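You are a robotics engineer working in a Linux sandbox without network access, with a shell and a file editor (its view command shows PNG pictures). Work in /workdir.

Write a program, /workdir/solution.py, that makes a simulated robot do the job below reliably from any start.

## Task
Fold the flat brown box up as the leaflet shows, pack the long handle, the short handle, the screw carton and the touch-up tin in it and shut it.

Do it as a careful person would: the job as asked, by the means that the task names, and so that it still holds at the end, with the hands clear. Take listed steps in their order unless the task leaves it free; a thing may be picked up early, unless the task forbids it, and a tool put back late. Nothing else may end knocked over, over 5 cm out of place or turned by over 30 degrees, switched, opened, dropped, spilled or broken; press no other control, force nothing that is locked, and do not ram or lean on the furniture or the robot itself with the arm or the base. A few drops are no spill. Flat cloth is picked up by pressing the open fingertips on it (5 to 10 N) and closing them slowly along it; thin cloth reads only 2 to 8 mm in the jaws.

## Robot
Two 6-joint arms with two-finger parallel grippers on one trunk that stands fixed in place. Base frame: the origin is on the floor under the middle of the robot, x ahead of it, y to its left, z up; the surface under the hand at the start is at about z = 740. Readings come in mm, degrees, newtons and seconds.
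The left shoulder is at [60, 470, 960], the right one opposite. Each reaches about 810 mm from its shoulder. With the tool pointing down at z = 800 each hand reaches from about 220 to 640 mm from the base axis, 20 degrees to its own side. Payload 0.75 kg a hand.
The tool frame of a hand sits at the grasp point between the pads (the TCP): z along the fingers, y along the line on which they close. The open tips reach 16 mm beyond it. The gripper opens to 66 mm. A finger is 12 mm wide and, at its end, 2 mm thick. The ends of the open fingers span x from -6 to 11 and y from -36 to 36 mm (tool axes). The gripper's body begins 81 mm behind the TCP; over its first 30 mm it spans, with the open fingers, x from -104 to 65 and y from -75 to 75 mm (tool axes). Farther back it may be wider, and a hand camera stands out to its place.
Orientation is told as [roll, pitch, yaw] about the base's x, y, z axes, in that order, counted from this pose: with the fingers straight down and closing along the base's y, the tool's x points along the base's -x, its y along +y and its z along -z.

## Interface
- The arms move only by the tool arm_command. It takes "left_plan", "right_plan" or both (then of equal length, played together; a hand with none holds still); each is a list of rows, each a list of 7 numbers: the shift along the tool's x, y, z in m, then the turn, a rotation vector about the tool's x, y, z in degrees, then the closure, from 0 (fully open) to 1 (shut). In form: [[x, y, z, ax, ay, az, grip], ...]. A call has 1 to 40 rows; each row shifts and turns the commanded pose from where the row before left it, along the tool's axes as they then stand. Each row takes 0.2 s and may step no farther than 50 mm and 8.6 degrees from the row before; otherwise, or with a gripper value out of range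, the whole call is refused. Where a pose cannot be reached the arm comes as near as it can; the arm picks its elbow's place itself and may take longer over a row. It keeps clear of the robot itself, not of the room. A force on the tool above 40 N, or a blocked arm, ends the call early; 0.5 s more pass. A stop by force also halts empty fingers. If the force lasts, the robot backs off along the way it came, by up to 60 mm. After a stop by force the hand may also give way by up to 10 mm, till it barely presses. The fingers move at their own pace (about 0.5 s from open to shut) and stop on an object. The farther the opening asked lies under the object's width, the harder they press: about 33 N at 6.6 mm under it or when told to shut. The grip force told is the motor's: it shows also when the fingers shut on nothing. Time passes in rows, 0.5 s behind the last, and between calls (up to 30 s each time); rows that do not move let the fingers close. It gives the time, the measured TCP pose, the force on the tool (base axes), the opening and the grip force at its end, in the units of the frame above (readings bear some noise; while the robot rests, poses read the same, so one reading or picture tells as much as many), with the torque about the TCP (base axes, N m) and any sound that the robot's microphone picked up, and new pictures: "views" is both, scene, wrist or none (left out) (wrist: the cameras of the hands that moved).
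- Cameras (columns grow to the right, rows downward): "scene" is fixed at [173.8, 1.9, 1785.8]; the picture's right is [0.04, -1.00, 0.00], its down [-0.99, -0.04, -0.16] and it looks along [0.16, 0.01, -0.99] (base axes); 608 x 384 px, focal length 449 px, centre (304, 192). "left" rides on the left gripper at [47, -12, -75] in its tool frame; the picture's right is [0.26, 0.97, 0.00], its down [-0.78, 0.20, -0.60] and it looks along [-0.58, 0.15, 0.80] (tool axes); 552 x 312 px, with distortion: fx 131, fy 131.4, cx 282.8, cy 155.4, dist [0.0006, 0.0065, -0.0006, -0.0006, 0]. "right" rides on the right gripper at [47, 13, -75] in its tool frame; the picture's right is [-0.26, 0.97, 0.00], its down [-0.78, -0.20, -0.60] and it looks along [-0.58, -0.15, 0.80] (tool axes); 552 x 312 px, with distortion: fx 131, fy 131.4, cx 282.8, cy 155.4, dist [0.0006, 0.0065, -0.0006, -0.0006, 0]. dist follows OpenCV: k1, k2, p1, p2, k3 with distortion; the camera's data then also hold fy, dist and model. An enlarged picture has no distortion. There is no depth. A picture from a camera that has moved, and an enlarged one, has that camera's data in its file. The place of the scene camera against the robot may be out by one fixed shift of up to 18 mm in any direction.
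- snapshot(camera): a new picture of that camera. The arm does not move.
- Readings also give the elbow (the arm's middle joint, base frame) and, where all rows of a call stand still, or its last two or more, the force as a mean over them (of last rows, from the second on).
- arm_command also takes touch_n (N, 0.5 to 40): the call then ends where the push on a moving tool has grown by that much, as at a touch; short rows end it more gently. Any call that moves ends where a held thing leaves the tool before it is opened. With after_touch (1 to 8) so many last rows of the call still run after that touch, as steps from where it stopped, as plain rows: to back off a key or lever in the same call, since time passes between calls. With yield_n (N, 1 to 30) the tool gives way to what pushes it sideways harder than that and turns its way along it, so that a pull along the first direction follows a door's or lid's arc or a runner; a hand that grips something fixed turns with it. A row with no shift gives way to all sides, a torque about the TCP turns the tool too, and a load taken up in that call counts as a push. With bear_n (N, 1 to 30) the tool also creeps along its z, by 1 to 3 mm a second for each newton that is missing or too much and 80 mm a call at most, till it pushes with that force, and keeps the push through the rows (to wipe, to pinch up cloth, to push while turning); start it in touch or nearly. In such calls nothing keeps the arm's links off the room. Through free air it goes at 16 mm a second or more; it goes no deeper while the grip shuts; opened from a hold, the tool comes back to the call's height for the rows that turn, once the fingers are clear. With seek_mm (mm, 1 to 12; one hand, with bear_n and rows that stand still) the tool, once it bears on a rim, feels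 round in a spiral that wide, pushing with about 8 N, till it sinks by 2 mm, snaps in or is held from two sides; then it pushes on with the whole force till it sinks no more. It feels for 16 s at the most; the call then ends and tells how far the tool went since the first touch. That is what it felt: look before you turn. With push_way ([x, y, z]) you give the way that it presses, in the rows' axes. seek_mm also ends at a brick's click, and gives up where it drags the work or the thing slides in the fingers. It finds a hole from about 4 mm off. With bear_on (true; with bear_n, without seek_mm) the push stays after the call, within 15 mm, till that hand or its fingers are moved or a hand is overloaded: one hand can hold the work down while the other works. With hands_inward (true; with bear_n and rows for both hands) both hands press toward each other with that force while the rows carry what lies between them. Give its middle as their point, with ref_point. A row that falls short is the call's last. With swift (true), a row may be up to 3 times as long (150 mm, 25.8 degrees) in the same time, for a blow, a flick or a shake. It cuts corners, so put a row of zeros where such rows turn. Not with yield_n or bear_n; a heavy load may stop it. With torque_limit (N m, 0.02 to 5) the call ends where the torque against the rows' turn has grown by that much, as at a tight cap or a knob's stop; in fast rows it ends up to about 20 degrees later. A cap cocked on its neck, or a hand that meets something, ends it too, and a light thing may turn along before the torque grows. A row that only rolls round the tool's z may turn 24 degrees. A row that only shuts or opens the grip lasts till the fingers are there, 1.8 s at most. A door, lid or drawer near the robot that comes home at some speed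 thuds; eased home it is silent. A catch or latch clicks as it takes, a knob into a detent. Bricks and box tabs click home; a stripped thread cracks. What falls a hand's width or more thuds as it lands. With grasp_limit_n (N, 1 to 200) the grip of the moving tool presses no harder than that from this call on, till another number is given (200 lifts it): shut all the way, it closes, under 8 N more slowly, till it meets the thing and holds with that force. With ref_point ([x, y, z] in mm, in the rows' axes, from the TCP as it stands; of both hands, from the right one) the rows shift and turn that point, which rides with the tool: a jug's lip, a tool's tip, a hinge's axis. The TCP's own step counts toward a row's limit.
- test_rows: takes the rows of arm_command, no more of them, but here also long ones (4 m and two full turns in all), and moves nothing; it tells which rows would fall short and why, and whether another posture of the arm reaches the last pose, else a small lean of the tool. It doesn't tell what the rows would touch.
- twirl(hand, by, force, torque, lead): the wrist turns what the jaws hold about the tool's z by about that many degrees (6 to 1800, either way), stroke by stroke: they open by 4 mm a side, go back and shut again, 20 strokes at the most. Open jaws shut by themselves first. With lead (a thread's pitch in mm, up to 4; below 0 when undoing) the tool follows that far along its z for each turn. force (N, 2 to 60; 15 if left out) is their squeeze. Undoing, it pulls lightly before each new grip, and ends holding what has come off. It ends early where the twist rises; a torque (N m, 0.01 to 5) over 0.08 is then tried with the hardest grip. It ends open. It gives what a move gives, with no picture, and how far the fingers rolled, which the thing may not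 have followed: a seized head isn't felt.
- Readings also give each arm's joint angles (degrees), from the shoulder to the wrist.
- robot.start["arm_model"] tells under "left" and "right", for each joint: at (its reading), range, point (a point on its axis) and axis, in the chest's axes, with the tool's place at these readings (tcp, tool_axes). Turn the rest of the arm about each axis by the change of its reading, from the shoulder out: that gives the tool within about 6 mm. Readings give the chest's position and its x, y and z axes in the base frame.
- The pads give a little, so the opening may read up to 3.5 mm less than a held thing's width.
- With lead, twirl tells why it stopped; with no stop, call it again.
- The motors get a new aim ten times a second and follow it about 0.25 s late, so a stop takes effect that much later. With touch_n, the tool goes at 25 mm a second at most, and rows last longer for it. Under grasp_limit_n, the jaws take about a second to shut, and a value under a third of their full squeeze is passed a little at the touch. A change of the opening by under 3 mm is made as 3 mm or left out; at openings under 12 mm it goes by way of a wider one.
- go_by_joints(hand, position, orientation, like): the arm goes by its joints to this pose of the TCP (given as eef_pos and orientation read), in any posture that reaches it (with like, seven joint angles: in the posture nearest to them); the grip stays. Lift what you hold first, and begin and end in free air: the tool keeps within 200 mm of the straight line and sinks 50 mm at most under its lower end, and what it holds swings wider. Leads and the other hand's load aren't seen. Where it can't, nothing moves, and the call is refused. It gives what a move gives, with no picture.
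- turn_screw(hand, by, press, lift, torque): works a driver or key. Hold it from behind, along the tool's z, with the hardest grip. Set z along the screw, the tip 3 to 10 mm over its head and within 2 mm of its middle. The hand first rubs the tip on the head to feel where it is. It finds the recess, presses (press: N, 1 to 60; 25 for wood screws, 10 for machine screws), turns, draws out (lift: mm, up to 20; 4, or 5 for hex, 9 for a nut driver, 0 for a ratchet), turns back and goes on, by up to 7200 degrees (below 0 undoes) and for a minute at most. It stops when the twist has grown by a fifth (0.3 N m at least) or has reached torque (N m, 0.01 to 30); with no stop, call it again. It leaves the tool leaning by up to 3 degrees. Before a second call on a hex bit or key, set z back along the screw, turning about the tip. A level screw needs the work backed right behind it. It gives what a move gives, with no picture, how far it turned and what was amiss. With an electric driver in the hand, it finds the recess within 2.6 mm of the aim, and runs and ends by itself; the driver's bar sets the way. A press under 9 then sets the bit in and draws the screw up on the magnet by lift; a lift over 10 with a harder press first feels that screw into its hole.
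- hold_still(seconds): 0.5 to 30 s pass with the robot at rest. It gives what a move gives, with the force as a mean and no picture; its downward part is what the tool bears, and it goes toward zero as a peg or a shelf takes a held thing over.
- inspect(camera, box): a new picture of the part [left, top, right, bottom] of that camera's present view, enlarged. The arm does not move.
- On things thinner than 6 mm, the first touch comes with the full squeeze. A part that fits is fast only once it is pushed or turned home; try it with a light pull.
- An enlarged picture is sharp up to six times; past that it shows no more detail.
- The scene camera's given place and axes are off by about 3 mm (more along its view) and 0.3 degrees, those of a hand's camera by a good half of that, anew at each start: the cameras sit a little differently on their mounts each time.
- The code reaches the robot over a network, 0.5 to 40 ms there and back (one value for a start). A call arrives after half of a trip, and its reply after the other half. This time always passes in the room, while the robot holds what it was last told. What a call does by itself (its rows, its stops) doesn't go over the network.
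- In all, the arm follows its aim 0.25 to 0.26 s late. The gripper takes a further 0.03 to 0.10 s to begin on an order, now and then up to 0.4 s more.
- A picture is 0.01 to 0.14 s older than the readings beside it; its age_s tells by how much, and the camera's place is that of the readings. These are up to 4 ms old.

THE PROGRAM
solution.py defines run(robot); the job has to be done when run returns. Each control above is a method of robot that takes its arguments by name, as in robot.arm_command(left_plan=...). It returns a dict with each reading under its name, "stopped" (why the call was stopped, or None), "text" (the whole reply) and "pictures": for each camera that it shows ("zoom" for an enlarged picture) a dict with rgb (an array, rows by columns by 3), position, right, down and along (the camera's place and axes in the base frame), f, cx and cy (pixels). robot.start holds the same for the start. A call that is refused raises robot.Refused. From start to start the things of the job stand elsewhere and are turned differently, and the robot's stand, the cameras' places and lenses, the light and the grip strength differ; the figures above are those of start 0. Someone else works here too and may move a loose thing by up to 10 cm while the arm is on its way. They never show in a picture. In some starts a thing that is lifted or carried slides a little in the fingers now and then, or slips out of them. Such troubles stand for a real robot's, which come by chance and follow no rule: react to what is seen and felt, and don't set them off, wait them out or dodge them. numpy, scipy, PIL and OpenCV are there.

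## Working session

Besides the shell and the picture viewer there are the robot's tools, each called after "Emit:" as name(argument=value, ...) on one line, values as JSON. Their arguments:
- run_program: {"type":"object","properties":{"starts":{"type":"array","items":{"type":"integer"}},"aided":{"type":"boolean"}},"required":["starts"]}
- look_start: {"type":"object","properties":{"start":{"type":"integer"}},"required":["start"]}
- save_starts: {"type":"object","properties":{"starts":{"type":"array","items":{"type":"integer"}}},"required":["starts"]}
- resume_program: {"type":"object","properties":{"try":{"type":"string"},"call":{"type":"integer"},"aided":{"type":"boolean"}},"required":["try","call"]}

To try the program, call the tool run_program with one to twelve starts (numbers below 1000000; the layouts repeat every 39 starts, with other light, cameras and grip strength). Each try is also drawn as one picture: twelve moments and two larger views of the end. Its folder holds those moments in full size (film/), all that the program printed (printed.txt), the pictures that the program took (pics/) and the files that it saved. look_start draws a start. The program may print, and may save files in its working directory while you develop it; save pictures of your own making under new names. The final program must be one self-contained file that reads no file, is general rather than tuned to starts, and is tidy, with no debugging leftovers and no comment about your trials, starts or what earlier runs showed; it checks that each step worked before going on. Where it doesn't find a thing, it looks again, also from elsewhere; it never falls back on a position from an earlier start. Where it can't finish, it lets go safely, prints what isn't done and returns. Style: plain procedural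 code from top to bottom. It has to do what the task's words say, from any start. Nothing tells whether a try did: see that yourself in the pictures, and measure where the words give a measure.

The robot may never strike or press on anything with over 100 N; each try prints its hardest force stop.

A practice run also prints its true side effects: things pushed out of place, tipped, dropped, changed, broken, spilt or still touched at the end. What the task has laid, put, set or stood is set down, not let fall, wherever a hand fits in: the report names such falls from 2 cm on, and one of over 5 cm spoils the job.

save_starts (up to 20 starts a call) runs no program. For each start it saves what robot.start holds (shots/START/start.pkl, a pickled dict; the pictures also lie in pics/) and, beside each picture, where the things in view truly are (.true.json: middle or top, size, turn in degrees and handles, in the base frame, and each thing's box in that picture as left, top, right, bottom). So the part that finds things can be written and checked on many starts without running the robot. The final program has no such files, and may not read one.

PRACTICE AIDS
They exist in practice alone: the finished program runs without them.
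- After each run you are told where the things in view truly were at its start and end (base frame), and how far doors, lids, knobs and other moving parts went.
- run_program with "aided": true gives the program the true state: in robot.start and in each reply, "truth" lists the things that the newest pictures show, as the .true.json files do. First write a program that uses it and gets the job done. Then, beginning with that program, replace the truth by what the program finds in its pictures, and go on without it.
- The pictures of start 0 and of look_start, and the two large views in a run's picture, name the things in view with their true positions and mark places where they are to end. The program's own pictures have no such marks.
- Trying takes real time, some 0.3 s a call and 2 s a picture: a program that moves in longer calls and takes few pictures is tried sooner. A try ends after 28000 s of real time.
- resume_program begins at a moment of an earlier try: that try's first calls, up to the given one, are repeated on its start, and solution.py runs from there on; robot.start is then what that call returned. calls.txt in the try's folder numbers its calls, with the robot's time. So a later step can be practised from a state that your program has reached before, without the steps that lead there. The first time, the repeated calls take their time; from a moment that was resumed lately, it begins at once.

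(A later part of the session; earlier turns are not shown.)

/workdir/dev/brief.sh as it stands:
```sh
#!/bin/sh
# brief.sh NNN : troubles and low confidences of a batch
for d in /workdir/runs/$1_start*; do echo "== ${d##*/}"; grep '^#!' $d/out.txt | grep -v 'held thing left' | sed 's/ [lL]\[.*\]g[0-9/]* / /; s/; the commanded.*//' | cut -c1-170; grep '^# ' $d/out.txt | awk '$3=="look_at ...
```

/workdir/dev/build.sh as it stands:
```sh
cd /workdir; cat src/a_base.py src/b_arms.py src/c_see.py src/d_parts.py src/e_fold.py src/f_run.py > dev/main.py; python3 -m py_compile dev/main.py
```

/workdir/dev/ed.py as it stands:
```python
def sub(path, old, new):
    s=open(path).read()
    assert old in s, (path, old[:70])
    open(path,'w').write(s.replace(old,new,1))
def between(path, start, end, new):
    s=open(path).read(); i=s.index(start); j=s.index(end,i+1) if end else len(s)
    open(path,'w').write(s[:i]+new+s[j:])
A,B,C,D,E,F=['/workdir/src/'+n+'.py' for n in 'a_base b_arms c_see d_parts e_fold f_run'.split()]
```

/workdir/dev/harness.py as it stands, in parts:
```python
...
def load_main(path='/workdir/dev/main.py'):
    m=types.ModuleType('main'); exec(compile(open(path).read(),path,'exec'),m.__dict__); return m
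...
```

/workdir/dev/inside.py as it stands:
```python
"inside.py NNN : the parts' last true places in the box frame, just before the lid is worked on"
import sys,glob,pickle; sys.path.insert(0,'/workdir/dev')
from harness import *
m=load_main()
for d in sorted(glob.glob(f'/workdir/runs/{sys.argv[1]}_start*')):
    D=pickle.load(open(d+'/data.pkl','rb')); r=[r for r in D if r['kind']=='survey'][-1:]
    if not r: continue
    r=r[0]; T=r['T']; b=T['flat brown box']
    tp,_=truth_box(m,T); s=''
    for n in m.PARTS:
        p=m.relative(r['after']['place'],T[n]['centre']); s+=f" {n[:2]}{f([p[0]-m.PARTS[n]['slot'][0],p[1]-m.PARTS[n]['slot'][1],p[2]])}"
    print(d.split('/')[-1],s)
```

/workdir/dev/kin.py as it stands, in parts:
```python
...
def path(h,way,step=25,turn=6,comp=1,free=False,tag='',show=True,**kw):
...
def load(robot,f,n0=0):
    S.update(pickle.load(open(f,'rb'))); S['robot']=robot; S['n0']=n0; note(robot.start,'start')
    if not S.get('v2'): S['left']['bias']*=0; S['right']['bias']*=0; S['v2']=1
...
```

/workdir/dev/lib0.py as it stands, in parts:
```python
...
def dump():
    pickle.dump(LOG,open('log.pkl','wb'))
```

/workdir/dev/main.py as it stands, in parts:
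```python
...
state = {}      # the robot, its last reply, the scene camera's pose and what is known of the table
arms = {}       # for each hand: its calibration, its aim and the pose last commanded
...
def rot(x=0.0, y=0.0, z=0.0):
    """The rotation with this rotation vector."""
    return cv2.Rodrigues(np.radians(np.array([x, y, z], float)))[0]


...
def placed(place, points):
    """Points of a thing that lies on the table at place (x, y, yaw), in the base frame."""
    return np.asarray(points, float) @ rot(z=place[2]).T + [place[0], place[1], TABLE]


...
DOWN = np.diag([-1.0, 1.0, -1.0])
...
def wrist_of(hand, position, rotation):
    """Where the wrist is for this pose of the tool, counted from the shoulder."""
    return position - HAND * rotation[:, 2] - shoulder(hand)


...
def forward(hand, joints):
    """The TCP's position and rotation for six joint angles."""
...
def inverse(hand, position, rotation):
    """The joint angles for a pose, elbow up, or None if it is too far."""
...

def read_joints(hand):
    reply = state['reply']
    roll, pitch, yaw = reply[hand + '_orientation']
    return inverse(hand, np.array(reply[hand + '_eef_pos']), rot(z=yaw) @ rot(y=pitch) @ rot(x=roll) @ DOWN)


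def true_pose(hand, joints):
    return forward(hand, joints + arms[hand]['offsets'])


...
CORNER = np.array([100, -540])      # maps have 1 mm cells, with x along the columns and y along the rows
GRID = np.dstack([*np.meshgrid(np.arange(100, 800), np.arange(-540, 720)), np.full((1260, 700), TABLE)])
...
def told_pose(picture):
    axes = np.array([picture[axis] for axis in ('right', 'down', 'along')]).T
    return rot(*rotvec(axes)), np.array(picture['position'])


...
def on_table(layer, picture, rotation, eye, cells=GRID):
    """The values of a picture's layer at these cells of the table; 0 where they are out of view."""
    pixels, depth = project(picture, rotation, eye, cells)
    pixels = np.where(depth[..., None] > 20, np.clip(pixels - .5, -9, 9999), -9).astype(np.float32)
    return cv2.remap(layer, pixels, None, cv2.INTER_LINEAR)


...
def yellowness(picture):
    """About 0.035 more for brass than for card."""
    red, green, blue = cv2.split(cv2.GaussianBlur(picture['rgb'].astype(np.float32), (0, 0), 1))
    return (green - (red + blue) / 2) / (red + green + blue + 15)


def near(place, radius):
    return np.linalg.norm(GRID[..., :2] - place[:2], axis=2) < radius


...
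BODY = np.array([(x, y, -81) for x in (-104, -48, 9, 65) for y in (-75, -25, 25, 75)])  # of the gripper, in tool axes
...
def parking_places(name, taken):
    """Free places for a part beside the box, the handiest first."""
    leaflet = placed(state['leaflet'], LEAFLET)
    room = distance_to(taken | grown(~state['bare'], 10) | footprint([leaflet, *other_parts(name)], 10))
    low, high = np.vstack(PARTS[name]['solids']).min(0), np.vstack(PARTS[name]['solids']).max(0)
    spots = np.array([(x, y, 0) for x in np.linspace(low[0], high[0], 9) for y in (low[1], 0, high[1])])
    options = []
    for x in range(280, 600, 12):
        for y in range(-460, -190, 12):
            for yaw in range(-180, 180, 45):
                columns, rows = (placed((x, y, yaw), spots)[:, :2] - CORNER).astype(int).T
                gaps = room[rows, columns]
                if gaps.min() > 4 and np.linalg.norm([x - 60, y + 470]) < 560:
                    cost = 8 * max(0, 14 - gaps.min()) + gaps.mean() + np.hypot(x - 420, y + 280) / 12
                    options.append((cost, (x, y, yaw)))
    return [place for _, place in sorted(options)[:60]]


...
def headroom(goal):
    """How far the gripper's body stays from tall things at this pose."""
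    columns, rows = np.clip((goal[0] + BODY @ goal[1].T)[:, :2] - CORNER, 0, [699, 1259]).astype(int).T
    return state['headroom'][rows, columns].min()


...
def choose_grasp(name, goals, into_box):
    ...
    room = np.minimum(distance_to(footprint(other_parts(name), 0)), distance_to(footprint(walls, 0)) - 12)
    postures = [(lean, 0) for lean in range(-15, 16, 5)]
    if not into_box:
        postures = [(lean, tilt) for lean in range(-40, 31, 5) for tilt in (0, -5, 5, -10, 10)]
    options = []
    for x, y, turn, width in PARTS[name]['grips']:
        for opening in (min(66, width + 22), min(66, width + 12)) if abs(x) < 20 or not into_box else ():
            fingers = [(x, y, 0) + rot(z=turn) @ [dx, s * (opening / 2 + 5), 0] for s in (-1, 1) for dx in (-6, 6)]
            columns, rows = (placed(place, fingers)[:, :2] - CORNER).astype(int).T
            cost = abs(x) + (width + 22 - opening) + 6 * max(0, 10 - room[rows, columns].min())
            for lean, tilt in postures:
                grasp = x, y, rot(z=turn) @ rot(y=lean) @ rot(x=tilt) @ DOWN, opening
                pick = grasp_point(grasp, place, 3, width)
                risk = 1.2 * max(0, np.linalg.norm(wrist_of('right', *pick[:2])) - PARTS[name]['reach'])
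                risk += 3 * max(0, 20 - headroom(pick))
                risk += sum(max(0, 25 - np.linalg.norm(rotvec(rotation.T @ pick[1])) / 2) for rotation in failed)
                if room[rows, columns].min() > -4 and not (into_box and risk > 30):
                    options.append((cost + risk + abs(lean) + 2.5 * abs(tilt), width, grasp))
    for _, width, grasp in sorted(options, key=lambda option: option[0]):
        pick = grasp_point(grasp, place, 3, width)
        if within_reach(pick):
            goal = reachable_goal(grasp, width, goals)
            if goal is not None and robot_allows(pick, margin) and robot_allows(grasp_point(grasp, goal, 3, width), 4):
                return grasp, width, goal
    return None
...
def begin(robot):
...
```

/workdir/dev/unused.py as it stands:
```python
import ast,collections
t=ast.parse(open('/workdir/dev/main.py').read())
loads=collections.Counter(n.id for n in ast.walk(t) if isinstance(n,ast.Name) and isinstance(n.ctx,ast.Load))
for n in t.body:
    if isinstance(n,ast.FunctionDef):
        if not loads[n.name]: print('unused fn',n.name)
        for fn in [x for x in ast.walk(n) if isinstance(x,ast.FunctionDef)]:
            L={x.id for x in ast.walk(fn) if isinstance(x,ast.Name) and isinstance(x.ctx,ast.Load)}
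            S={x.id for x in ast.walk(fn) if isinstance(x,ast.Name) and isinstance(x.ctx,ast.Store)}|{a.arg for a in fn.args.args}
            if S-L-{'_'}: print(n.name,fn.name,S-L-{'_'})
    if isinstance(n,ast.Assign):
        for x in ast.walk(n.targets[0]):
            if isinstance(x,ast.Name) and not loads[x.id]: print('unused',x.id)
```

```bash
cd /workdir; cp fallback_107.py solution.py; sh dev/brief.sh 109; cat runs/109_start276/out.txt; python3 dev/inside.py 109 2>&1 | tail -14
```

```text
== 109_start255
#! The box is folded, packed and shut.

== 109_start267
#! Moving the screw carton: the jaws did not close on the screw carton
#! The box is folded, packed and shut.

== 109_start268
#! The box is folded, packed and shut.

== 109_start269
#! The box is folded, packed and shut.

== 109_start270
#! The box is folded, packed and shut.

== 109_start271
#! Moving the long handle: the jaws did not close on the long handle
#! The box is folded, packed and shut.
499:0.84 
== 109_start273
#! The box is folded, packed and shut.

== 109_start274
#! Moving the screw carton: the jaws did not close on the screw carton
#! The box is folded, packed and shut.

== 109_start275
#! The box is folded, packed and shut.
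282:0.82 
== 109_start276
#! Traceback (most recent call last):
#!   File "/workdir/dev/harness.py", line 112, in guarded
#!     try: fn()
#!          ~~^^
#!   File "solution.py", line 6, in job
#!     m.run(P)
#!     ~~~~~^^^
#!   File "/workdir/dev/main.py", line 1818, in run
#!     begin(robot)
#!     ~~~~~^^^^^^^
#!   File "/workdir/dev/main.py", line 1719, in begin
#!     position, rotation = forward(hand, read_joints(hand))
#!                          ~~~~~~~^^^^^^^^^^^^^^^^^^^^^^^^^
#!   File "/workdir/dev/main.py", line 171, in forward
#!     waist = rot(z=s * joints[0])
#!                       ~~~~~~^^^
#! TypeError: 'NoneType' object is not subscriptable
#! 

== 109_start277
#! The box is folded, packed and shut.

== 109_start278
#! The box is folded, packed and shut.

#! Traceback (most recent call last):
#!   File "/workdir/dev/harness.py", line 112, in guarded
#!     try: fn()
#!          ~~^^
#!   File "solution.py", line 6, in job
#!     m.run(P)
#!     ~~~~~^^^
#!   File "/workdir/dev/main.py", line 1818, in run
#!     begin(robot)
#!     ~~~~~^^^^^^^
#!   File "/workdir/dev/main.py", line 1719, in begin
#!     position, rotation = forward(hand, read_joints(hand))
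#!                          ~~~~~~~^^^^^^^^^^^^^^^^^^^^^^^^^
#!   File "/workdir/dev/main.py", line 171, in forward
#!     waist = rot(z=s * joints[0])
#!                       ~~~~~~^^^
#! TypeError: 'NoneType' object is not subscriptable
#! 
109_start255  lo[12 -2 11] sh[7 -3 11] sc[5 2 13] to[6 -5 14]
109_start267  lo[-8 -6 11] sh[-4 -3 11] sc[-3 -0 13] to[-4 -2 14]
109_start268  lo[6 -2 11] sh[8 -1 11] sc[4 4 13] to[4 -2 14]
109_start269  lo[1 -3 11] sh[1 -2 11] sc[-1 4 13] to[4 -2 14]
109_start270  lo[-9 -6 11] sh[-7 -7 11] sc[-9 -0 13] to[-7 -7 14]
109_start271  lo[1 -4 11] sh[4 -4 11] sc[2 1 13] to[3 -5 14]
109_start273  lo[1 -0 11] sh[1 -2 11] sc[-3 4 13] to[3 0 14]
109_start274  lo[5 -7 11] sh[7 -6 11] sc[4 2 13] to[5 -5 14]
109_start275  lo[1 -4 11] sh[-2 -3 11] sc[-1 -1 13] to[-2 -4 14]
109_start277  lo[1 -4 11] sh[4 -4 11] sc[2 1 13] to[4 -4 14]
109_start278  lo[-5 -9 11] sh[-8 -8 11] sc[-10 -4 13] to[-6 -11 14]
```

Emit:
save_starts(starts=[276,315,354,393,432,471,510,549,588,627,666,705,744,783,822,861,900,939,978,1017])

```text
shots/276: start.pkl, pics/000_scene.true.json, pics/000_right.true.json, pics/000_left.true.json
shots/315: start.pkl, pics/000_scene.true.json, pics/000_right.true.json, pics/000_left.true.json
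shots/354: start.pkl, pics/000_scene.true.json, pics/000_right.true.json, pics/000_left.true.json
shots/393: start.pkl, pics/000_scene.true.json, pics/000_right.true.json, pics/000_left.true.json
shots/432: start.pkl, pics/000_scene.true.json, pics/000_right.true.json, pics/000_left.true.json
shots/471: start.pkl, pics/000_scene.true.json, pics/000_right.true.json, pics/000_left.true.json
shots/510: start.pkl, pics/000_scene.true.json, pics/000_right.true.json, pics/000_left.true.json
shots/549: start.pkl, pics/000_scene.true.json, pics/000_right.true.json, pics/000_left.true.json
shots/588: start.pkl, pics/000_scene.true.json, pics/000_right.true.json, pics/000_left.true.json
shots/627: start.pkl, pics/000_scene.true.json, pics/000_right.true.json, pics/000_left.true.json
shots/666: start.pkl, pics/000_scene.true.json, pics/000_right.true.json, pics/000_left.true.json
shots/705: start.pkl, pics/000_scene.true.json, pics/000_right.true.json, pics/000_left.true.json
shots/744: start.pkl, pics/000_scene.true.json, pics/000_right.true.json, pics/000_left.true.json
shots/783: start.pkl, pics/000_scene.true.json, pics/000_right.true.json, pics/000_left.true.json
shots/822: start.pkl, pics/000_scene.true.json, pics/000_right.true.json, pics/000_left.true.json
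shots/861: start.pkl, pics/000_scene.true.json, pics/000_right.true.json, pics/000_left.true.json
shots/900: start.pkl, pics/000_scene.true.json, pics/000_right.true.json, pics/000_left.true.json
shots/939: start.pkl, pics/000_scene.true.json, pics/000_right.true.json, pics/000_left.true.json
shots/978: start.pkl, pics/000_scene.true.json, pics/000_right.true.json, pics/000_left.true.json
shots/1017: start.pkl, pics/000_scene.true.json, pics/000_right.true.json, pics/000_left.true.json
```

```bash
cd /workdir; ls shots | wc -l; cat > dev/startpose.py <<'E'
import sys,glob,pickle; sys.path.insert(0,'/workdir/dev')
from harness import *
m=load_main(); rows=[]
for p in glob.glob('shots/*/start.pkl')+[sorted(glob.glob(d+'/ck*.pkl'))[0] for d in glob.glob('runs/09[5-9]_*')+glob.glob('runs/1*') if glob.glob(d+'/ck*.pkl')]:
    s=pickle.load(open(p,'rb')); s=s.get('start',s); k=p.split('/')[1].split('start')[-1]
    for h in ('left','right'):
        roll,pitch,yaw=s[h+'_orientation']; R=m.rot(z=yaw)@m.rot(y=pitch)@m.rot(x=roll)@m.DOWN
        rows.append((round(float(np.linalg.norm(m.wrist_of(h,np.array(s[h+'_eef_pos']),R))),1),int(k),h,tuple(s[h+'_eef_pos']),tuple(s[h+'_orientation']),tuple(s[h+'_joint angles'])))
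rows=sorted(set(rows),reverse=True); print(len(rows))
for r in rows[:12]+rows[-3:]: print(r)
for h in ('left','right'):
    J=np.array([r[5] for r in rows if r[2]==h]); Pp=np.array([r[3] for r in rows if r[2]==h]); O=np.array([r[4] for r in rows if r[2]==h]); print(h,J.min(0),J.max(0),Pp.min(0),Pp.max(0),O.min(0),O.max(0))
E
python3 dev/startpose.py
```

```text
60
214
(605.3, 276, 'left', (353.2, 8.9, 1016.3), (0.5, 0.3, -0.1), (57.5, 51.8, 0.0, 15.2, 0.1, 113.6, 57.4))
(604.5, 861, 'left', (290.3, 9.6, 1075.2), (0.3, 0.2, 0.0), (63.4, 43.7, 0.0, 18.6, 0.1, 118.0, 63.3))
(604.3, 627, 'left', (354.2, -2.3, 991.4), (0.4, 0.4, -0.1), (58.0, 52.4, 0.0, 19.1, 0.2, 109.1, 58.0))
(603.8, 26, 'left', (290.6, 4.1, 1062.6), (0.7, 0.4, -0.1), (63.7, 44.4, 0.0, 20.0, 0.0, 116.5, 63.5))
(603.0, 588, 'left', (354.4, 7.4, 1009.7), (0.1, 0.2, -0.1), (57.4, 49.0, 0.0, 22.1, 0.1, 109.2, 57.3))
(600.9, 549, 'left', (289.8, -5.6, 1041.9), (0.7, 0.3, -0.1), (64.2, 43.8, 0.0, 25.5, 0.0, 111.6, 64.0))
(599.3, 705, 'left', (290.2, 0.3, 1047.2), (0.8, 0.4, -0.1), (63.9, 41.7, 0.0, 28.4, 0.0, 110.8, 63.7))
(598.6, 510, 'left', (290.0, 12.7, 1065.5), (0.8, 0.4, 0.0), (63.3, 39.3, 0.0, 29.1, 0.0, 112.5, 63.2))
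(594.0, 822, 'left', (289.5, 19.7, 1067.8), (0.7, 0.4, -0.1), (63.0, 36.4, 0.0, 33.9, 0.0, 110.6, 62.9))
(594.0, 783, 'left', (353.3, 27.2, 1020.2), (0.7, 0.5, -0.1), (56.5, 41.5, 0.0, 34.0, 0.0, 105.4, 56.4))
(592.7, 30, 'left', (286.3, -42.2, 943.3), (1.0, 0.4, -0.1), (66.2, 48.8, 0.0, 35.4, 0.0, 96.8, 66.1))
(589.0, 6, 'left', (289.8, 11.1, 1043.4), (0.8, 0.5, -0.1), (63.4, 36.6, 0.0, 38.3, 0.1, 106.0, 63.3))
(372.4, 221, 'right', (292.2, -337.6, 1018.3), (-0.2, 0.3, 0.1), (29.7, -16.4, 0.0, 115.3, 0.0, 81.6, 29.6))
(348.9, 225, 'right', (320.8, -412.4, 983.0), (-0.2, 0.4, 0.1), (12.5, -15.0, 0.0, 120.9, -0.1, 74.5, 12.4))
(348.3, 246, 'right', (299.8, -349.0, 980.3), (-0.3, 0.3, 0.1), (26.9, -14.5, 0.0, 121.0, -0.1, 74.0, 26.8))
left [13.  -0.1  0.  15.2 -0.1 73.6 13. ] [ 66.2  52.4   0.  107.1   0.2 118.   66.1] [266.2 -42.2 943.3] [ 439.2  382.3 1075.2] [ 0.1  0.2 -0.2] [1.  0.7 0.1]
right [  7.4 -16.4   0.   47.6  -0.1  74.    7.3] [ 61.3  37.2   0.  121.    0.3  97.4  61.3] [ 269.7 -424.4  946.8] [ 487.9  -33.9 1077.5] [-0.6  0.2 -0.1] [0.1 0.8 0.2]
```

```bash
cd /workdir; PYTHONPATH=dev python3 - <<'E'
from ed import *
between(B,'def read_joints(hand):','def true_pose','''def read_pose(hand):
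    roll, pitch, yaw = state['reply'][hand + '_orientation']
    return np.array(state['reply'][hand + '_eef_pos']), rot(z=yaw) @ rot(y=pitch) @ rot(x=roll) @ DOWN


def read_joints(hand):
    """The joint angles, worked out from the finer reading of the pose unless the arm is straight."""
    joints = inverse(hand, *read_pose(hand))
    return np.delete(state['reply'][hand + '_joint angles'], 2) if joints is None else joints


''')
sub(F,'''        position, rotation = forward(hand, read_joints(hand))
''','''        position, rotation = read_pose(hand)
''')
sub(C,'''def near(place, radius):''','''def values_at(layer, points):
    columns, rows = np.clip(points[:, :2] - CORNER, 0, np.array(layer.shape[::-1]) - 1).astype(int).T
    return layer[rows, columns]


def near(place, radius):''')
sub(D,'''                columns, rows = (placed((x, y, yaw), spots)[:, :2] - CORNER).astype(int).T
                gaps = room[rows, columns]
''','''                gaps = values_at(room, placed((x, y, yaw), spots))
''')
sub(D,'''    columns, rows = np.clip((goal[0] + BODY @ goal[1].T)[:, :2] - CORNER, 0, [699, 1259]).astype(int).T
    return state['headroom'][rows, columns].min()
''','''    return values_at(state['headroom'], goal[0] + BODY @ goal[1].T).min()
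''')
sub(D,'''            columns, rows = (placed(place, fingers)[:, :2] - CORNER).astype(int).T
            cost = abs(x) + (width + 22 - opening) + 6 * max(0, 10 - room[rows, columns].min())
''','''            clearance = values_at(room, placed(place, fingers)).min()
            cost = abs(x) + (width + 22 - opening) + 6 * max(0, 10 - clearance)
''')
sub(D,'''if room[rows, columns].min() > -4 and''','''if clearance > -4 and''')
E
sh dev/build.sh; cat > dev/t_begin.py <<'E'
import sys,glob,pickle,types; sys.path.insert(0,'/workdir/dev')
from harness import *
m=load_main(); worst=0
for p in glob.glob('shots/*/start.pkl'):
    s=pickle.load(open(p,'rb')); m.begin(types.SimpleNamespace(start=s))
    for h in m.SIDE:
        e=np.linalg.norm(m.forward(h,np.delete(s[h+'_joint angles'],2))[0]-s[h+'_eef_pos']); worst=max(worst,e)
        if p.split('/')[1] in('276','861'): print(p,h,m.read_joints(h),s[h+'_joint angles'],m.arms[h]['camera'],e)
print(worst)
E
python3 dev/t_begin.py; grep -h -o 'stopped[^;]*held thing[^;]*' runs/*/out.txt | sed 's/[0-9]\+/N/g' | sort | uniq -c; cat shots/276/pics/000_scene.true.json | head -c 900
```

```text
shots/861/start.pkl left [ 63.4  43.6  18.8   0.1 117.9  63.4] [63.4, 43.7, 0.0, 18.6, 0.1, 118.0, 63.3] [ 45.  -10.8 -75.2] 0.331050692146937
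shots/861/start.pkl right [32.3 -3.5 94.3  0.  89.8 32.2] [32.3, -3.5, 0.0, 94.2, 0.0, 89.8, 32.2] [ 47.7  12.9 -76.3] 0.7511630392935387
shots/276/start.pkl left [ 57.5  51.8  15.2   0.1 113.6  57.4] [57.5, 51.8, 0.0, 15.2, 0.1, 113.6, 57.4] [ 45.2 -12.2 -75.4] 0.26788233771772185
shots/276/start.pkl right [17.4 10.9 89.  -0.  80.6 17.5] [17.4, 11.0, 0.0, 88.9, 0.0, 80.8, 17.4] [ 47.2  12.7 -75.8] 0.31158184572310926
0.9562817912742642
      2 stopped in row N (left hand): the held thing left the tool
    215 stopped in row N (right hand): the held thing left the tool
{"time_s": 0.0, "things": [{"name": "flat brown box", "centre": [390.0, 8.0, 741.0], "size": [203.0, 183.0, 3.0], "yaw": -2.0, "tilt": 0, "foot_top_z": [740.0, 743.0], "box": [241, 156, 336, 259]}, {"name": "long handle", "centre": [390.0, -291.0, 748.0], "size": [144.0, 40.0, 16.0], "yaw": 86.0, "tilt": 0, "foot_top_z": [740.0, 756.0], "box": [396, 180, 468, 202]}, {"name": "flat brown box inside", "top": [390.0, 10.0, 743.0], "size": [176.0, 146.0], "yaw": -2.0}, {"name": "short handle", "centre": [464.0, -269.0, 748.0], "size": [96.0, 40.0, 16.0], "yaw": -97.0, "tilt": 0, "foot_top_z": [740.0, 756.0], "box": [392, 147, 440, 168]}, {"name": "screw carton", "centre": [571.0, -197.0, 750.0], "size": [56.0, 34.0, 20.0], "yaw": -23.0, "tilt": 0, "foot_top_z": [740.0, 760.0], "box": [363, 97, 387, 128]}, {"name": "touch-up tin", "centre": [543.0, -325.0, 751.0], "size": [36.0, 36.0, 22.0], 
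```

Emit:
save_starts(starts=[2000,2001,2002,2003,2004,2005,2006,2007,2008,2009,2010,2011,2012,2013,2014,2015,2016,2017,2018,2019])

```text
shots/2000: start.pkl, pics/000_scene.true.json, pics/000_right.true.json, pics/000_left.true.json
shots/2001: start.pkl, pics/000_scene.true.json, pics/000_right.true.json, pics/000_left.true.json
shots/2002: start.pkl, pics/000_scene.true.json, pics/000_right.true.json, pics/000_left.true.json
shots/2003: start.pkl, pics/000_scene.true.json, pics/000_right.true.json, pics/000_left.true.json
shots/2004: start.pkl, pics/000_scene.true.json, pics/000_right.true.json, pics/000_left.true.json
shots/2005: start.pkl, pics/000_scene.true.json, pics/000_right.true.json, pics/000_left.true.json
shots/2006: start.pkl, pics/000_scene.true.json, pics/000_right.true.json, pics/000_left.true.json
shots/2007: start.pkl, pics/000_scene.true.json, pics/000_right.true.json, pics/000_left.true.json
shots/2008: start.pkl, pics/000_scene.true.json, pics/000_right.true.json, pics/000_left.true.json
shots/2009: start.pkl, pics/000_scene.true.json, pics/000_right.true.json, pics/000_left.true.json
shots/2010: start.pkl, pics/000_scene.true.json, pics/000_right.true.json, pics/000_left.true.json
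shots/2011: start.pkl, pics/000_scene.true.json, pics/000_right.true.json, pics/000_left.true.json
shots/2012: start.pkl, pics/000_scene.true.json, pics/000_right.true.json, pics/000_left.true.json
shots/2013: start.pkl, pics/000_scene.true.json, pics/000_right.true.json, pics/000_left.true.json
shots/2014: start.pkl, pics/000_scene.true.json, pics/000_right.true.json, pics/000_left.true.json
shots/2015: start.pkl, pics/000_scene.true.json, pics/000_right.true.json, pics/000_left.true.json
shots/2016: start.pkl, pics/000_scene.true.json, pics/000_right.true.json, pics/000_left.true.json
shots/2017: start.pkl, pics/000_scene.true.json, pics/000_right.true.json, pics/000_left.true.json
shots/2018: start.pkl, pics/000_scene.true.json, pics/000_right.true.json, pics/000_left.true.json
shots/2019: start.pkl, pics/000_scene.true.json, pics/000_right.true.json, pics/000_left.true.json
```

Emit:
save_starts(starts=[2020,2021,2022,2023,2024,2025,2026,2027,2028,2029,2030,2031,2032,2033,2034,2035,2036,2037,2038,2039])

```text
shots/2020: start.pkl, pics/000_scene.true.json, pics/000_right.true.json, pics/000_left.true.json
shots/2021: start.pkl, pics/000_scene.true.json, pics/000_right.true.json, pics/000_left.true.json
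shots/2022: start.pkl, pics/000_scene.true.json, pics/000_right.true.json, pics/000_left.true.json
shots/2023: start.pkl, pics/000_scene.true.json, pics/000_right.true.json, pics/000_left.true.json
shots/2024: start.pkl, pics/000_scene.true.json, pics/000_right.true.json, pics/000_left.true.json
shots/2025: start.pkl, pics/000_scene.true.json, pics/000_right.true.json, pics/000_left.true.json
shots/2026: start.pkl, pics/000_scene.true.json, pics/000_right.true.json, pics/000_left.true.json
shots/2027: start.pkl, pics/000_scene.true.json, pics/000_right.true.json, pics/000_left.true.json
shots/2028: start.pkl, pics/000_scene.true.json, pics/000_right.true.json, pics/000_left.true.json
shots/2029: start.pkl, pics/000_scene.true.json, pics/000_right.true.json, pics/000_left.true.json
shots/2030: start.pkl, pics/000_scene.true.json, pics/000_right.true.json, pics/000_left.true.json
shots/2031: start.pkl, pics/000_scene.true.json, pics/000_right.true.json, pics/000_left.true.json
shots/2032: start.pkl, pics/000_scene.true.json, pics/000_right.true.json, pics/000_left.true.json
shots/2033: start.pkl, pics/000_scene.true.json, pics/000_right.true.json, pics/000_left.true.json
shots/2034: start.pkl, pics/000_scene.true.json, pics/000_right.true.json, pics/000_left.true.json
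shots/2035: start.pkl, pics/000_scene.true.json, pics/000_right.true.json, pics/000_left.true.json
shots/2036: start.pkl, pics/000_scene.true.json, pics/000_right.true.json, pics/000_left.true.json
shots/2037: start.pkl, pics/000_scene.true.json, pics/000_right.true.json, pics/000_left.true.json
shots/2038: start.pkl, pics/000_scene.true.json, pics/000_right.true.json, pics/000_left.true.json
shots/2039: start.pkl, pics/000_scene.true.json, pics/000_right.true.json, pics/000_left.true.json
```

Emit:
save_starts(starts=[2040,2041,2042,2043,2044,2045,2046,2047,2048,2049,2050,2051,2052,2053,2054,2055,2056,2057,2058,2059])

```text
shots/2040: start.pkl, pics/000_scene.true.json, pics/000_right.true.json, pics/000_left.true.json
shots/2041: start.pkl, pics/000_scene.true.json, pics/000_right.true.json, pics/000_left.true.json
shots/2042: start.pkl, pics/000_scene.true.json, pics/000_right.true.json, pics/000_left.true.json
shots/2043: start.pkl, pics/000_scene.true.json, pics/000_right.true.json, pics/000_left.true.json
shots/2044: start.pkl, pics/000_scene.true.json, pics/000_right.true.json, pics/000_left.true.json
shots/2045: start.pkl, pics/000_scene.true.json, pics/000_right.true.json, pics/000_left.true.json
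shots/2046: start.pkl, pics/000_scene.true.json, pics/000_right.true.json, pics/000_left.true.json
shots/2047: start.pkl, pics/000_scene.true.json, pics/000_right.true.json, pics/000_left.true.json
shots/2048: start.pkl, pics/000_scene.true.json, pics/000_right.true.json, pics/000_left.true.json
shots/2049: start.pkl, pics/000_scene.true.json, pics/000_right.true.json, pics/000_left.true.json
shots/2050: start.pkl, pics/000_scene.true.json, pics/000_right.true.json, pics/000_left.true.json
shots/2051: start.pkl, pics/000_scene.true.json, pics/000_right.true.json, pics/000_left.true.json
shots/2052: start.pkl, pics/000_scene.true.json, pics/000_right.true.json, pics/000_left.true.json
shots/2053: start.pkl, pics/000_scene.true.json, pics/000_right.true.json, pics/000_left.true.json
shots/2054: start.pkl, pics/000_scene.true.json, pics/000_right.true.json, pics/000_left.true.json
shots/2055: start.pkl, pics/000_scene.true.json, pics/000_right.true.json, pics/000_left.true.json
shots/2056: start.pkl, pics/000_scene.true.json, pics/000_right.true.json, pics/000_left.true.json
shots/2057: start.pkl, pics/000_scene.true.json, pics/000_right.true.json, pics/000_left.true.json
shots/2058: start.pkl, pics/000_scene.true.json, pics/000_right.true.json, pics/000_left.true.json
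shots/2059: start.pkl, pics/000_scene.true.json, pics/000_right.true.json, pics/000_left.true.json
```

Emit:
save_starts(starts=[2060,2061,2062,2063,2064,2065,2066,2067,2068,2069,2070,2071,2072,2073,2074,2075,2076,2077,2078,2079])

```text
shots/2060: start.pkl, pics/000_scene.true.json, pics/000_right.true.json, pics/000_left.true.json
shots/2061: start.pkl, pics/000_scene.true.json, pics/000_right.true.json, pics/000_left.true.json
shots/2062: start.pkl, pics/000_scene.true.json, pics/000_right.true.json, pics/000_left.true.json
shots/2063: start.pkl, pics/000_scene.true.json, pics/000_right.true.json, pics/000_left.true.json
shots/2064: start.pkl, pics/000_scene.true.json, pics/000_right.true.json, pics/000_left.true.json
shots/2065: start.pkl, pics/000_scene.true.json, pics/000_right.true.json, pics/000_left.true.json
shots/2066: start.pkl, pics/000_scene.true.json, pics/000_right.true.json, pics/000_left.true.json
shots/2067: start.pkl, pics/000_scene.true.json, pics/000_right.true.json, pics/000_left.true.json
shots/2068: start.pkl, pics/000_scene.true.json, pics/000_right.true.json, pics/000_left.true.json
shots/2069: start.pkl, pics/000_scene.true.json, pics/000_right.true.json, pics/000_left.true.json
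shots/2070: start.pkl, pics/000_scene.true.json, pics/000_right.true.json, pics/000_left.true.json
shots/2071: start.pkl, pics/000_scene.true.json, pics/000_right.true.json, pics/000_left.true.json
shots/2072: start.pkl, pics/000_scene.true.json, pics/000_right.true.json, pics/000_left.true.json
shots/2073: start.pkl, pics/000_scene.true.json, pics/000_right.true.json, pics/000_left.true.json
shots/2074: start.pkl, pics/000_scene.true.json, pics/000_right.true.json, pics/000_left.true.json
shots/2075: start.pkl, pics/000_scene.true.json, pics/000_right.true.json, pics/000_left.true.json
shots/2076: start.pkl, pics/000_scene.true.json, pics/000_right.true.json, pics/000_left.true.json
shots/2077: start.pkl, pics/000_scene.true.json, pics/000_right.true.json, pics/000_left.true.json
shots/2078: start.pkl, pics/000_scene.true.json, pics/000_right.true.json, pics/000_left.true.json
shots/2079: start.pkl, pics/000_scene.true.json, pics/000_right.true.json, pics/000_left.true.json
```

Emit:
save_starts(starts=[2080,2081,2082,2083,2084,2085,2086,2087,2088,2089,2090,2091,2092,2093,2094,2095,2096,2097,2098,2099])

```text
shots/2080: start.pkl, pics/000_scene.true.json, pics/000_right.true.json, pics/000_left.true.json
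shots/2081: start.pkl, pics/000_scene.true.json, pics/000_right.true.json, pics/000_left.true.json
shots/2082: start.pkl, pics/000_scene.true.json, pics/000_right.true.json, pics/000_left.true.json
shots/2083: start.pkl, pics/000_scene.true.json, pics/000_right.true.json, pics/000_left.true.json
shots/2084: start.pkl, pics/000_scene.true.json, pics/000_right.true.json, pics/000_left.true.json
shots/2085: start.pkl, pics/000_scene.true.json, pics/000_right.true.json, pics/000_left.true.json
shots/2086: start.pkl, pics/000_scene.true.json, pics/000_right.true.json, pics/000_left.true.json
shots/2087: start.pkl, pics/000_scene.true.json, pics/000_right.true.json, pics/000_left.true.json
shots/2088: start.pkl, pics/000_scene.true.json, pics/000_right.true.json, pics/000_left.true.json
shots/2089: start.pkl, pics/000_scene.true.json, pics/000_right.true.json, pics/000_left.true.json
shots/2090: start.pkl, pics/000_scene.true.json, pics/000_right.true.json, pics/000_left.true.json
shots/2091: start.pkl, pics/000_scene.true.json, pics/000_right.true.json, pics/000_left.true.json
shots/2092: start.pkl, pics/000_scene.true.json, pics/000_right.true.json, pics/000_left.true.json
shots/2093: start.pkl, pics/000_scene.true.json, pics/000_right.true.json, pics/000_left.true.json
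shots/2094: start.pkl, pics/000_scene.true.json, pics/000_right.true.json, pics/000_left.true.json
shots/2095: start.pkl, pics/000_scene.true.json, pics/000_right.true.json, pics/000_left.true.json
shots/2096: start.pkl, pics/000_scene.true.json, pics/000_right.true.json, pics/000_left.true.json
shots/2097: start.pkl, pics/000_scene.true.json, pics/000_right.true.json, pics/000_left.true.json
shots/2098: start.pkl, pics/000_scene.true.json, pics/000_right.true.json, pics/000_left.true.json
shots/2099: start.pkl, pics/000_scene.true.json, pics/000_right.true.json, pics/000_left.true.json
```

Emit:
save_starts(starts=[2100,2101,2102,2103,2104,2105,2106,2107,2108,2109,2110,2111,2112,2113,2114,2115,2116,2117,2118,2119])

```text
shots/2100: start.pkl, pics/000_scene.true.json, pics/000_right.true.json, pics/000_left.true.json
shots/2101: start.pkl, pics/000_scene.true.json, pics/000_right.true.json, pics/000_left.true.json
shots/2102: start.pkl, pics/000_scene.true.json, pics/000_right.true.json, pics/000_left.true.json
shots/2103: start.pkl, pics/000_scene.true.json, pics/000_right.true.json, pics/000_left.true.json
shots/2104: start.pkl, pics/000_scene.true.json, pics/000_right.true.json, pics/000_left.true.json
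shots/2105: start.pkl, pics/000_scene.true.json, pics/000_right.true.json, pics/000_left.true.json
shots/2106: start.pkl, pics/000_scene.true.json, pics/000_right.true.json, pics/000_left.true.json
shots/2107: start.pkl, pics/000_scene.true.json, pics/000_right.true.json, pics/000_left.true.json
shots/2108: start.pkl, pics/000_scene.true.json, pics/000_right.true.json, pics/000_left.true.json
shots/2109: start.pkl, pics/000_scene.true.json, pics/000_right.true.json, pics/000_left.true.json
shots/2110: start.pkl, pics/000_scene.true.json, pics/000_right.true.json, pics/000_left.true.json
shots/2111: start.pkl, pics/000_scene.true.json, pics/000_right.true.json, pics/000_left.true.json
shots/2112: start.pkl, pics/000_scene.true.json, pics/000_right.true.json, pics/000_left.true.json
shots/2113: start.pkl, pics/000_scene.true.json, pics/000_right.true.json, pics/000_left.true.json
shots/2114: start.pkl, pics/000_scene.true.json, pics/000_right.true.json, pics/000_left.true.json
shots/2115: start.pkl, pics/000_scene.true.json, pics/000_right.true.json, pics/000_left.true.json
shots/2116: start.pkl, pics/000_scene.true.json, pics/000_right.true.json, pics/000_left.true.json
shots/2117: start.pkl, pics/000_scene.true.json, pics/000_right.true.json, pics/000_left.true.json
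shots/2118: start.pkl, pics/000_scene.true.json, pics/000_right.true.json, pics/000_left.true.json
shots/2119: start.pkl, pics/000_scene.true.json, pics/000_right.true.json, pics/000_left.true.json
```

Emit:
save_starts(starts=[2120,2121,2122,2123,2124,2125,2126,2127,2128,2129,2130,2131,2132,2133,2134,2135,2136,2137,2138,2139])

```text
shots/2120: start.pkl, pics/000_scene.true.json, pics/000_right.true.json, pics/000_left.true.json
shots/2121: start.pkl, pics/000_scene.true.json, pics/000_right.true.json, pics/000_left.true.json
shots/2122: start.pkl, pics/000_scene.true.json, pics/000_right.true.json, pics/000_left.true.json
shots/2123: start.pkl, pics/000_scene.true.json, pics/000_right.true.json, pics/000_left.true.json
shots/2124: start.pkl, pics/000_scene.true.json, pics/000_right.true.json, pics/000_left.true.json
shots/2125: start.pkl, pics/000_scene.true.json, pics/000_right.true.json, pics/000_left.true.json
shots/2126: start.pkl, pics/000_scene.true.json, pics/000_right.true.json, pics/000_left.true.json
shots/2127: start.pkl, pics/000_scene.true.json, pics/000_right.true.json, pics/000_left.true.json
shots/2128: start.pkl, pics/000_scene.true.json, pics/000_right.true.json, pics/000_left.true.json
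shots/2129: start.pkl, pics/000_scene.true.json, pics/000_right.true.json, pics/000_left.true.json
shots/2130: start.pkl, pics/000_scene.true.json, pics/000_right.true.json, pics/000_left.true.json
shots/2131: start.pkl, pics/000_scene.true.json, pics/000_right.true.json, pics/000_left.true.json
shots/2132: start.pkl, pics/000_scene.true.json, pics/000_right.true.json, pics/000_left.true.json
shots/2133: start.pkl, pics/000_scene.true.json, pics/000_right.true.json, pics/000_left.true.json
shots/2134: start.pkl, pics/000_scene.true.json, pics/000_right.true.json, pics/000_left.true.json
shots/2135: start.pkl, pics/000_scene.true.json, pics/000_right.true.json, pics/000_left.true.json
shots/2136: start.pkl, pics/000_scene.true.json, pics/000_right.true.json, pics/000_left.true.json
shots/2137: start.pkl, pics/000_scene.true.json, pics/000_right.true.json, pics/000_left.true.json
shots/2138: start.pkl, pics/000_scene.true.json, pics/000_right.true.json, pics/000_left.true.json
shots/2139: start.pkl, pics/000_scene.true.json, pics/000_right.true.json, pics/000_left.true.json
```

```bash
cd /workdir; cat > dev/extremes.py <<'E'
import sys,glob,pickle,json,types; sys.path.insert(0,'/workdir/dev')
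from harness import *
import cv2
m=load_main(); S={}
for p in sorted(glob.glob('shots/*/start.pkl')):
    k=int(p.split('/')[1]); s=pickle.load(open(p,'rb')); m.begin(types.SimpleNamespace(start=s)); d={}
    for cam,pic in s['pictures'].items():
        rgb=cv2.GaussianBlur(pic['rgb'].astype(np.float32),(0,0),.75); light=rgb.sum(-1); w=(rgb[...,0]-rgb[...,2])/(light+15)
        L=m.on_table(np.dstack([w,light,m.yellowness(pic)]),pic,*m.told_pose(pic),m.GRID[80:1000:3,150:480:3])
        tab=(L[...,0]<.02)&(L[...,1]>100); card=(L[...,0]>.12)&(L[...,1]>100)
        if tab.sum()<300 or card.sum()<300: continue
        c=cam[0]; d[c+'_tabL']=np.median(L[tab,1]); d[c+'_tabDark']=np.percentile(L[tab,1],10); d[c+'_tabW']=np.median(L[tab,0]); d[c+'_cardL']=np.median(L[card,1]); d[c+'_dW']=np.median(L[card,0])-d[c+'_tabW']; d[c+'_cardY']=np.median(L[card,2])
        g=pic['rgb'].astype(np.float32).mean(-1); d[c+'_noise']=np.median(abs(g-cv2.blur(g,(3,3))))
        e=np.hypot(cv2.Sobel(g,-1,1,0),cv2.Sobel(g,-1,0,1)); g2=cv2.GaussianBlur(g,(0,0),2); e2=np.hypot(cv2.Sobel(g2,-1,1,0),cv2.Sobel(g2,-1,0,1)); d[c+'_sharp']=np.percentile(e,99.5)/np.percentile(e2,99.5)
    P=s['pictures']['scene']; d.update(s_x=P['position'][0],s_y=P['position'][1],s_z=P['position'][2],s_f=P['f'],s_ax=P['along'][0],s_ay=P['along'][1],s_roll=P['right'][0])
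    S[k]=d
keys=sorted({k for d in S.values() for k in d}); count={}
for key in keys:
    v=sorted((d[key],k) for k,d in S.items() if key in d); n=3 if abs(v[0][0])<10 else 0
    print(f"{key:10s} med {v[len(v)//2][0]:.{n}f} low",*[f'{k}:{x:.{n}f}' for x,k in v[:3]],' high',*[f'{k}:{x:.{n}f}' for x,k in v[-3:]])
pickle.dump(S,open('dev/extremes.pkl','wb'))
E
python3 dev/extremes.py
```

```text
l_cardL    med 285 low 2014:186 2022:215 939:219  high 2039:400 2005:405 2129:416
l_cardY    med 0.015 low 2087:-0.004 2072:0.003 2096:0.004  high 2051:0.031 22:0.032 2093:0.034
l_dW       med 0.250 low 2129:0.216 2019:0.220 2136:0.222  high 2014:0.268 29:0.269 2115:0.270
l_noise    med 0.852 low 2015:0.407 15:0.407 2054:0.407  high 2091:1.407 2037:1.444 2039:1.556
l_sharp    med 2.265 low 39:1.735 2061:1.737 2038:1.740  high 11:3.011 2042:3.053 2133:3.267
l_tabDark  med 159 low 11:104 2028:104 2106:106  high 1:233 861:235 315:240
l_tabL     med 231 low 2014:155 2022:162 2061:166  high 2093:318 2136:324 2129:331
l_tabW     med -0.057 low 2093:-0.131 10:-0.130 2108:-0.130  high 2102:-0.005 2065:0.001 2085:0.002
r_cardL    med 312 low 2081:169 939:181 8:195  high 2008:443 2110:454 2072:496
r_cardY    med 0.014 low 1017:-0.004 2064:-0.002 2100:-0.002  high 2088:0.030 2015:0.035 2132:0.037
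r_dW       med 0.241 low 2072:0.223 2024:0.223 2095:0.224  high 2014:0.269 2081:0.275 10:0.277
r_noise    med 0.704 low 2041:0.370 2080:0.370 2117:0.370  high 2021:1.333 2009:1.333 2025:1.370
r_sharp    med 2.123 low 13:1.596 2010:1.617 2117:1.651  high 2036:2.704 2097:2.734 2127:2.806
r_tabDark  med 173 low 2083:112 8:112 22:116  high 2025:247 2072:256 2110:266
r_tabL     med 251 low 2081:142 939:154 8:160  high 2110:340 2008:346 2072:382
r_tabW     med -0.057 low 2063:-0.135 7:-0.126 2108:-0.113  high 939:-0.000 1017:0.002 15:0.003
s_ax       med 0.262 low 2079:0.067 17:0.081 2045:0.087  high 2104:0.591 2026:0.639 2087:0.658
s_ay       med 0.006 low 30:-0.767 2034:-0.760 2050:-0.744  high 13:0.551 33:0.567 2081:0.774
s_cardL    med 299 low 2026:168 2081:174 2050:177  high 354:420 2016:456 2009:571
s_cardY    med 0.014 low 2091:-0.005 2100:-0.002 2068:0.001  high 2056:0.027 2078:0.027 4:0.033
s_dW       med 0.246 low 2042:0.210 2016:0.219 354:0.223  high 2040:0.274 2081:0.275 2114:0.276
s_f        med 489 low 2065:238 2054:249 2026:252  high 2135:528 2138:528 2139:528
s_noise    med 0.889 low 23:0.519 37:0.519 2104:0.519  high 2086:1.593 978:1.630 744:1.704
s_roll     med 0.018 low 2079:-0.994 30:-0.993 2034:-0.984  high 2069:0.916 2124:0.953 2081:0.964
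s_sharp    med 3.008 low 2083:2.333 33:2.373 10:2.447  high 2094:3.878 5:4.056 2010:4.074
s_tabDark  med 155 low 2042:106 27:109 21:110  high 2024:234 354:236 2009:264
s_tabL     med 246 low 2017:150 2081:153 22:155  high 354:347 2019:353 2009:471
s_tabW     med -0.057 low 4:-0.139 2043:-0.118 7:-0.116  high 2139:-0.009 2065:-0.004 2121:0.001
s_x        med 84 low 2128:-397 33:-365 2050:-349  high 2127:297 2088:307 2079:353
s_y        med 33 low 2081:-706 33:-636 432:-493  high 2039:1038 2137:1130 2050:1315
s_z        med 1792 low 2081:1372 2100:1401 2087:1403  high 2053:2154 28:2159 2092:2160
```

```bash
cd /workdir; ls; sh dev/build.sh; wc -l dev/main.py solution.py; cat dev/sol.sh; cat dev/brief.sh; awk 'length>120' dev/main.py | wc -l; python3 dev/unused.py
```

```text
__pycache__
dev
fallback_086.py
fallback_090.py
fallback_095.py
fallback_098.py
fallback_099.py
fallback_102.py
fallback_107.py
pics
runs
shots
solution.py
src
src_ctx10
src_ctx11
src_ctx12
src_ctx13
src_ctx14
src_ctx15
src_ctx16
src_ctx7
src_ctx8
src_ctx9
start0
  1834 dev/main.py
  1819 solution.py
  3653 total
#!/bin/sh
# usage: sol.sh "python statements" [resume-ck]
R=None; [ -n "$2" ] && R="'/workdir/$2'"
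sh /workdir/dev/build.sh
cat > /workdir/solution.py <<EOT
import sys; sys.path.insert(0,'/workdir/dev')
from harness import *
def run(robot):
    m,P=setup(robot,resume=$R)
    def job():
        $1
    guarded(m,job)
EOT
#!/bin/sh
# brief.sh NNN : troubles and low confidences of a batch
for d in /workdir/runs/$1_start*; do echo "== ${d##*/}"; grep '^#!' $d/out.txt | grep -v 'held thing left' | sed 's/ [lL]\[.*\]g[0-9/]* / /; s/; the commanded.*//' | cut -c1-170; grep '^# ' $d/out.txt | awk '$3=="look_at_box" && $NF<0.85 {printf "%s:%s ",$2,$NF} END{print ""}'; done
0
unused fn run
```

```bash
cd /workdir; sh dev/sol.sh "m.run(P)"; cat solution.py
```

```text
import sys; sys.path.insert(0,'/workdir/dev')
from harness import *
def run(robot):
    m,P=setup(robot,resume=None)
    def job():
        m.run(P)
    guarded(m,job)
```

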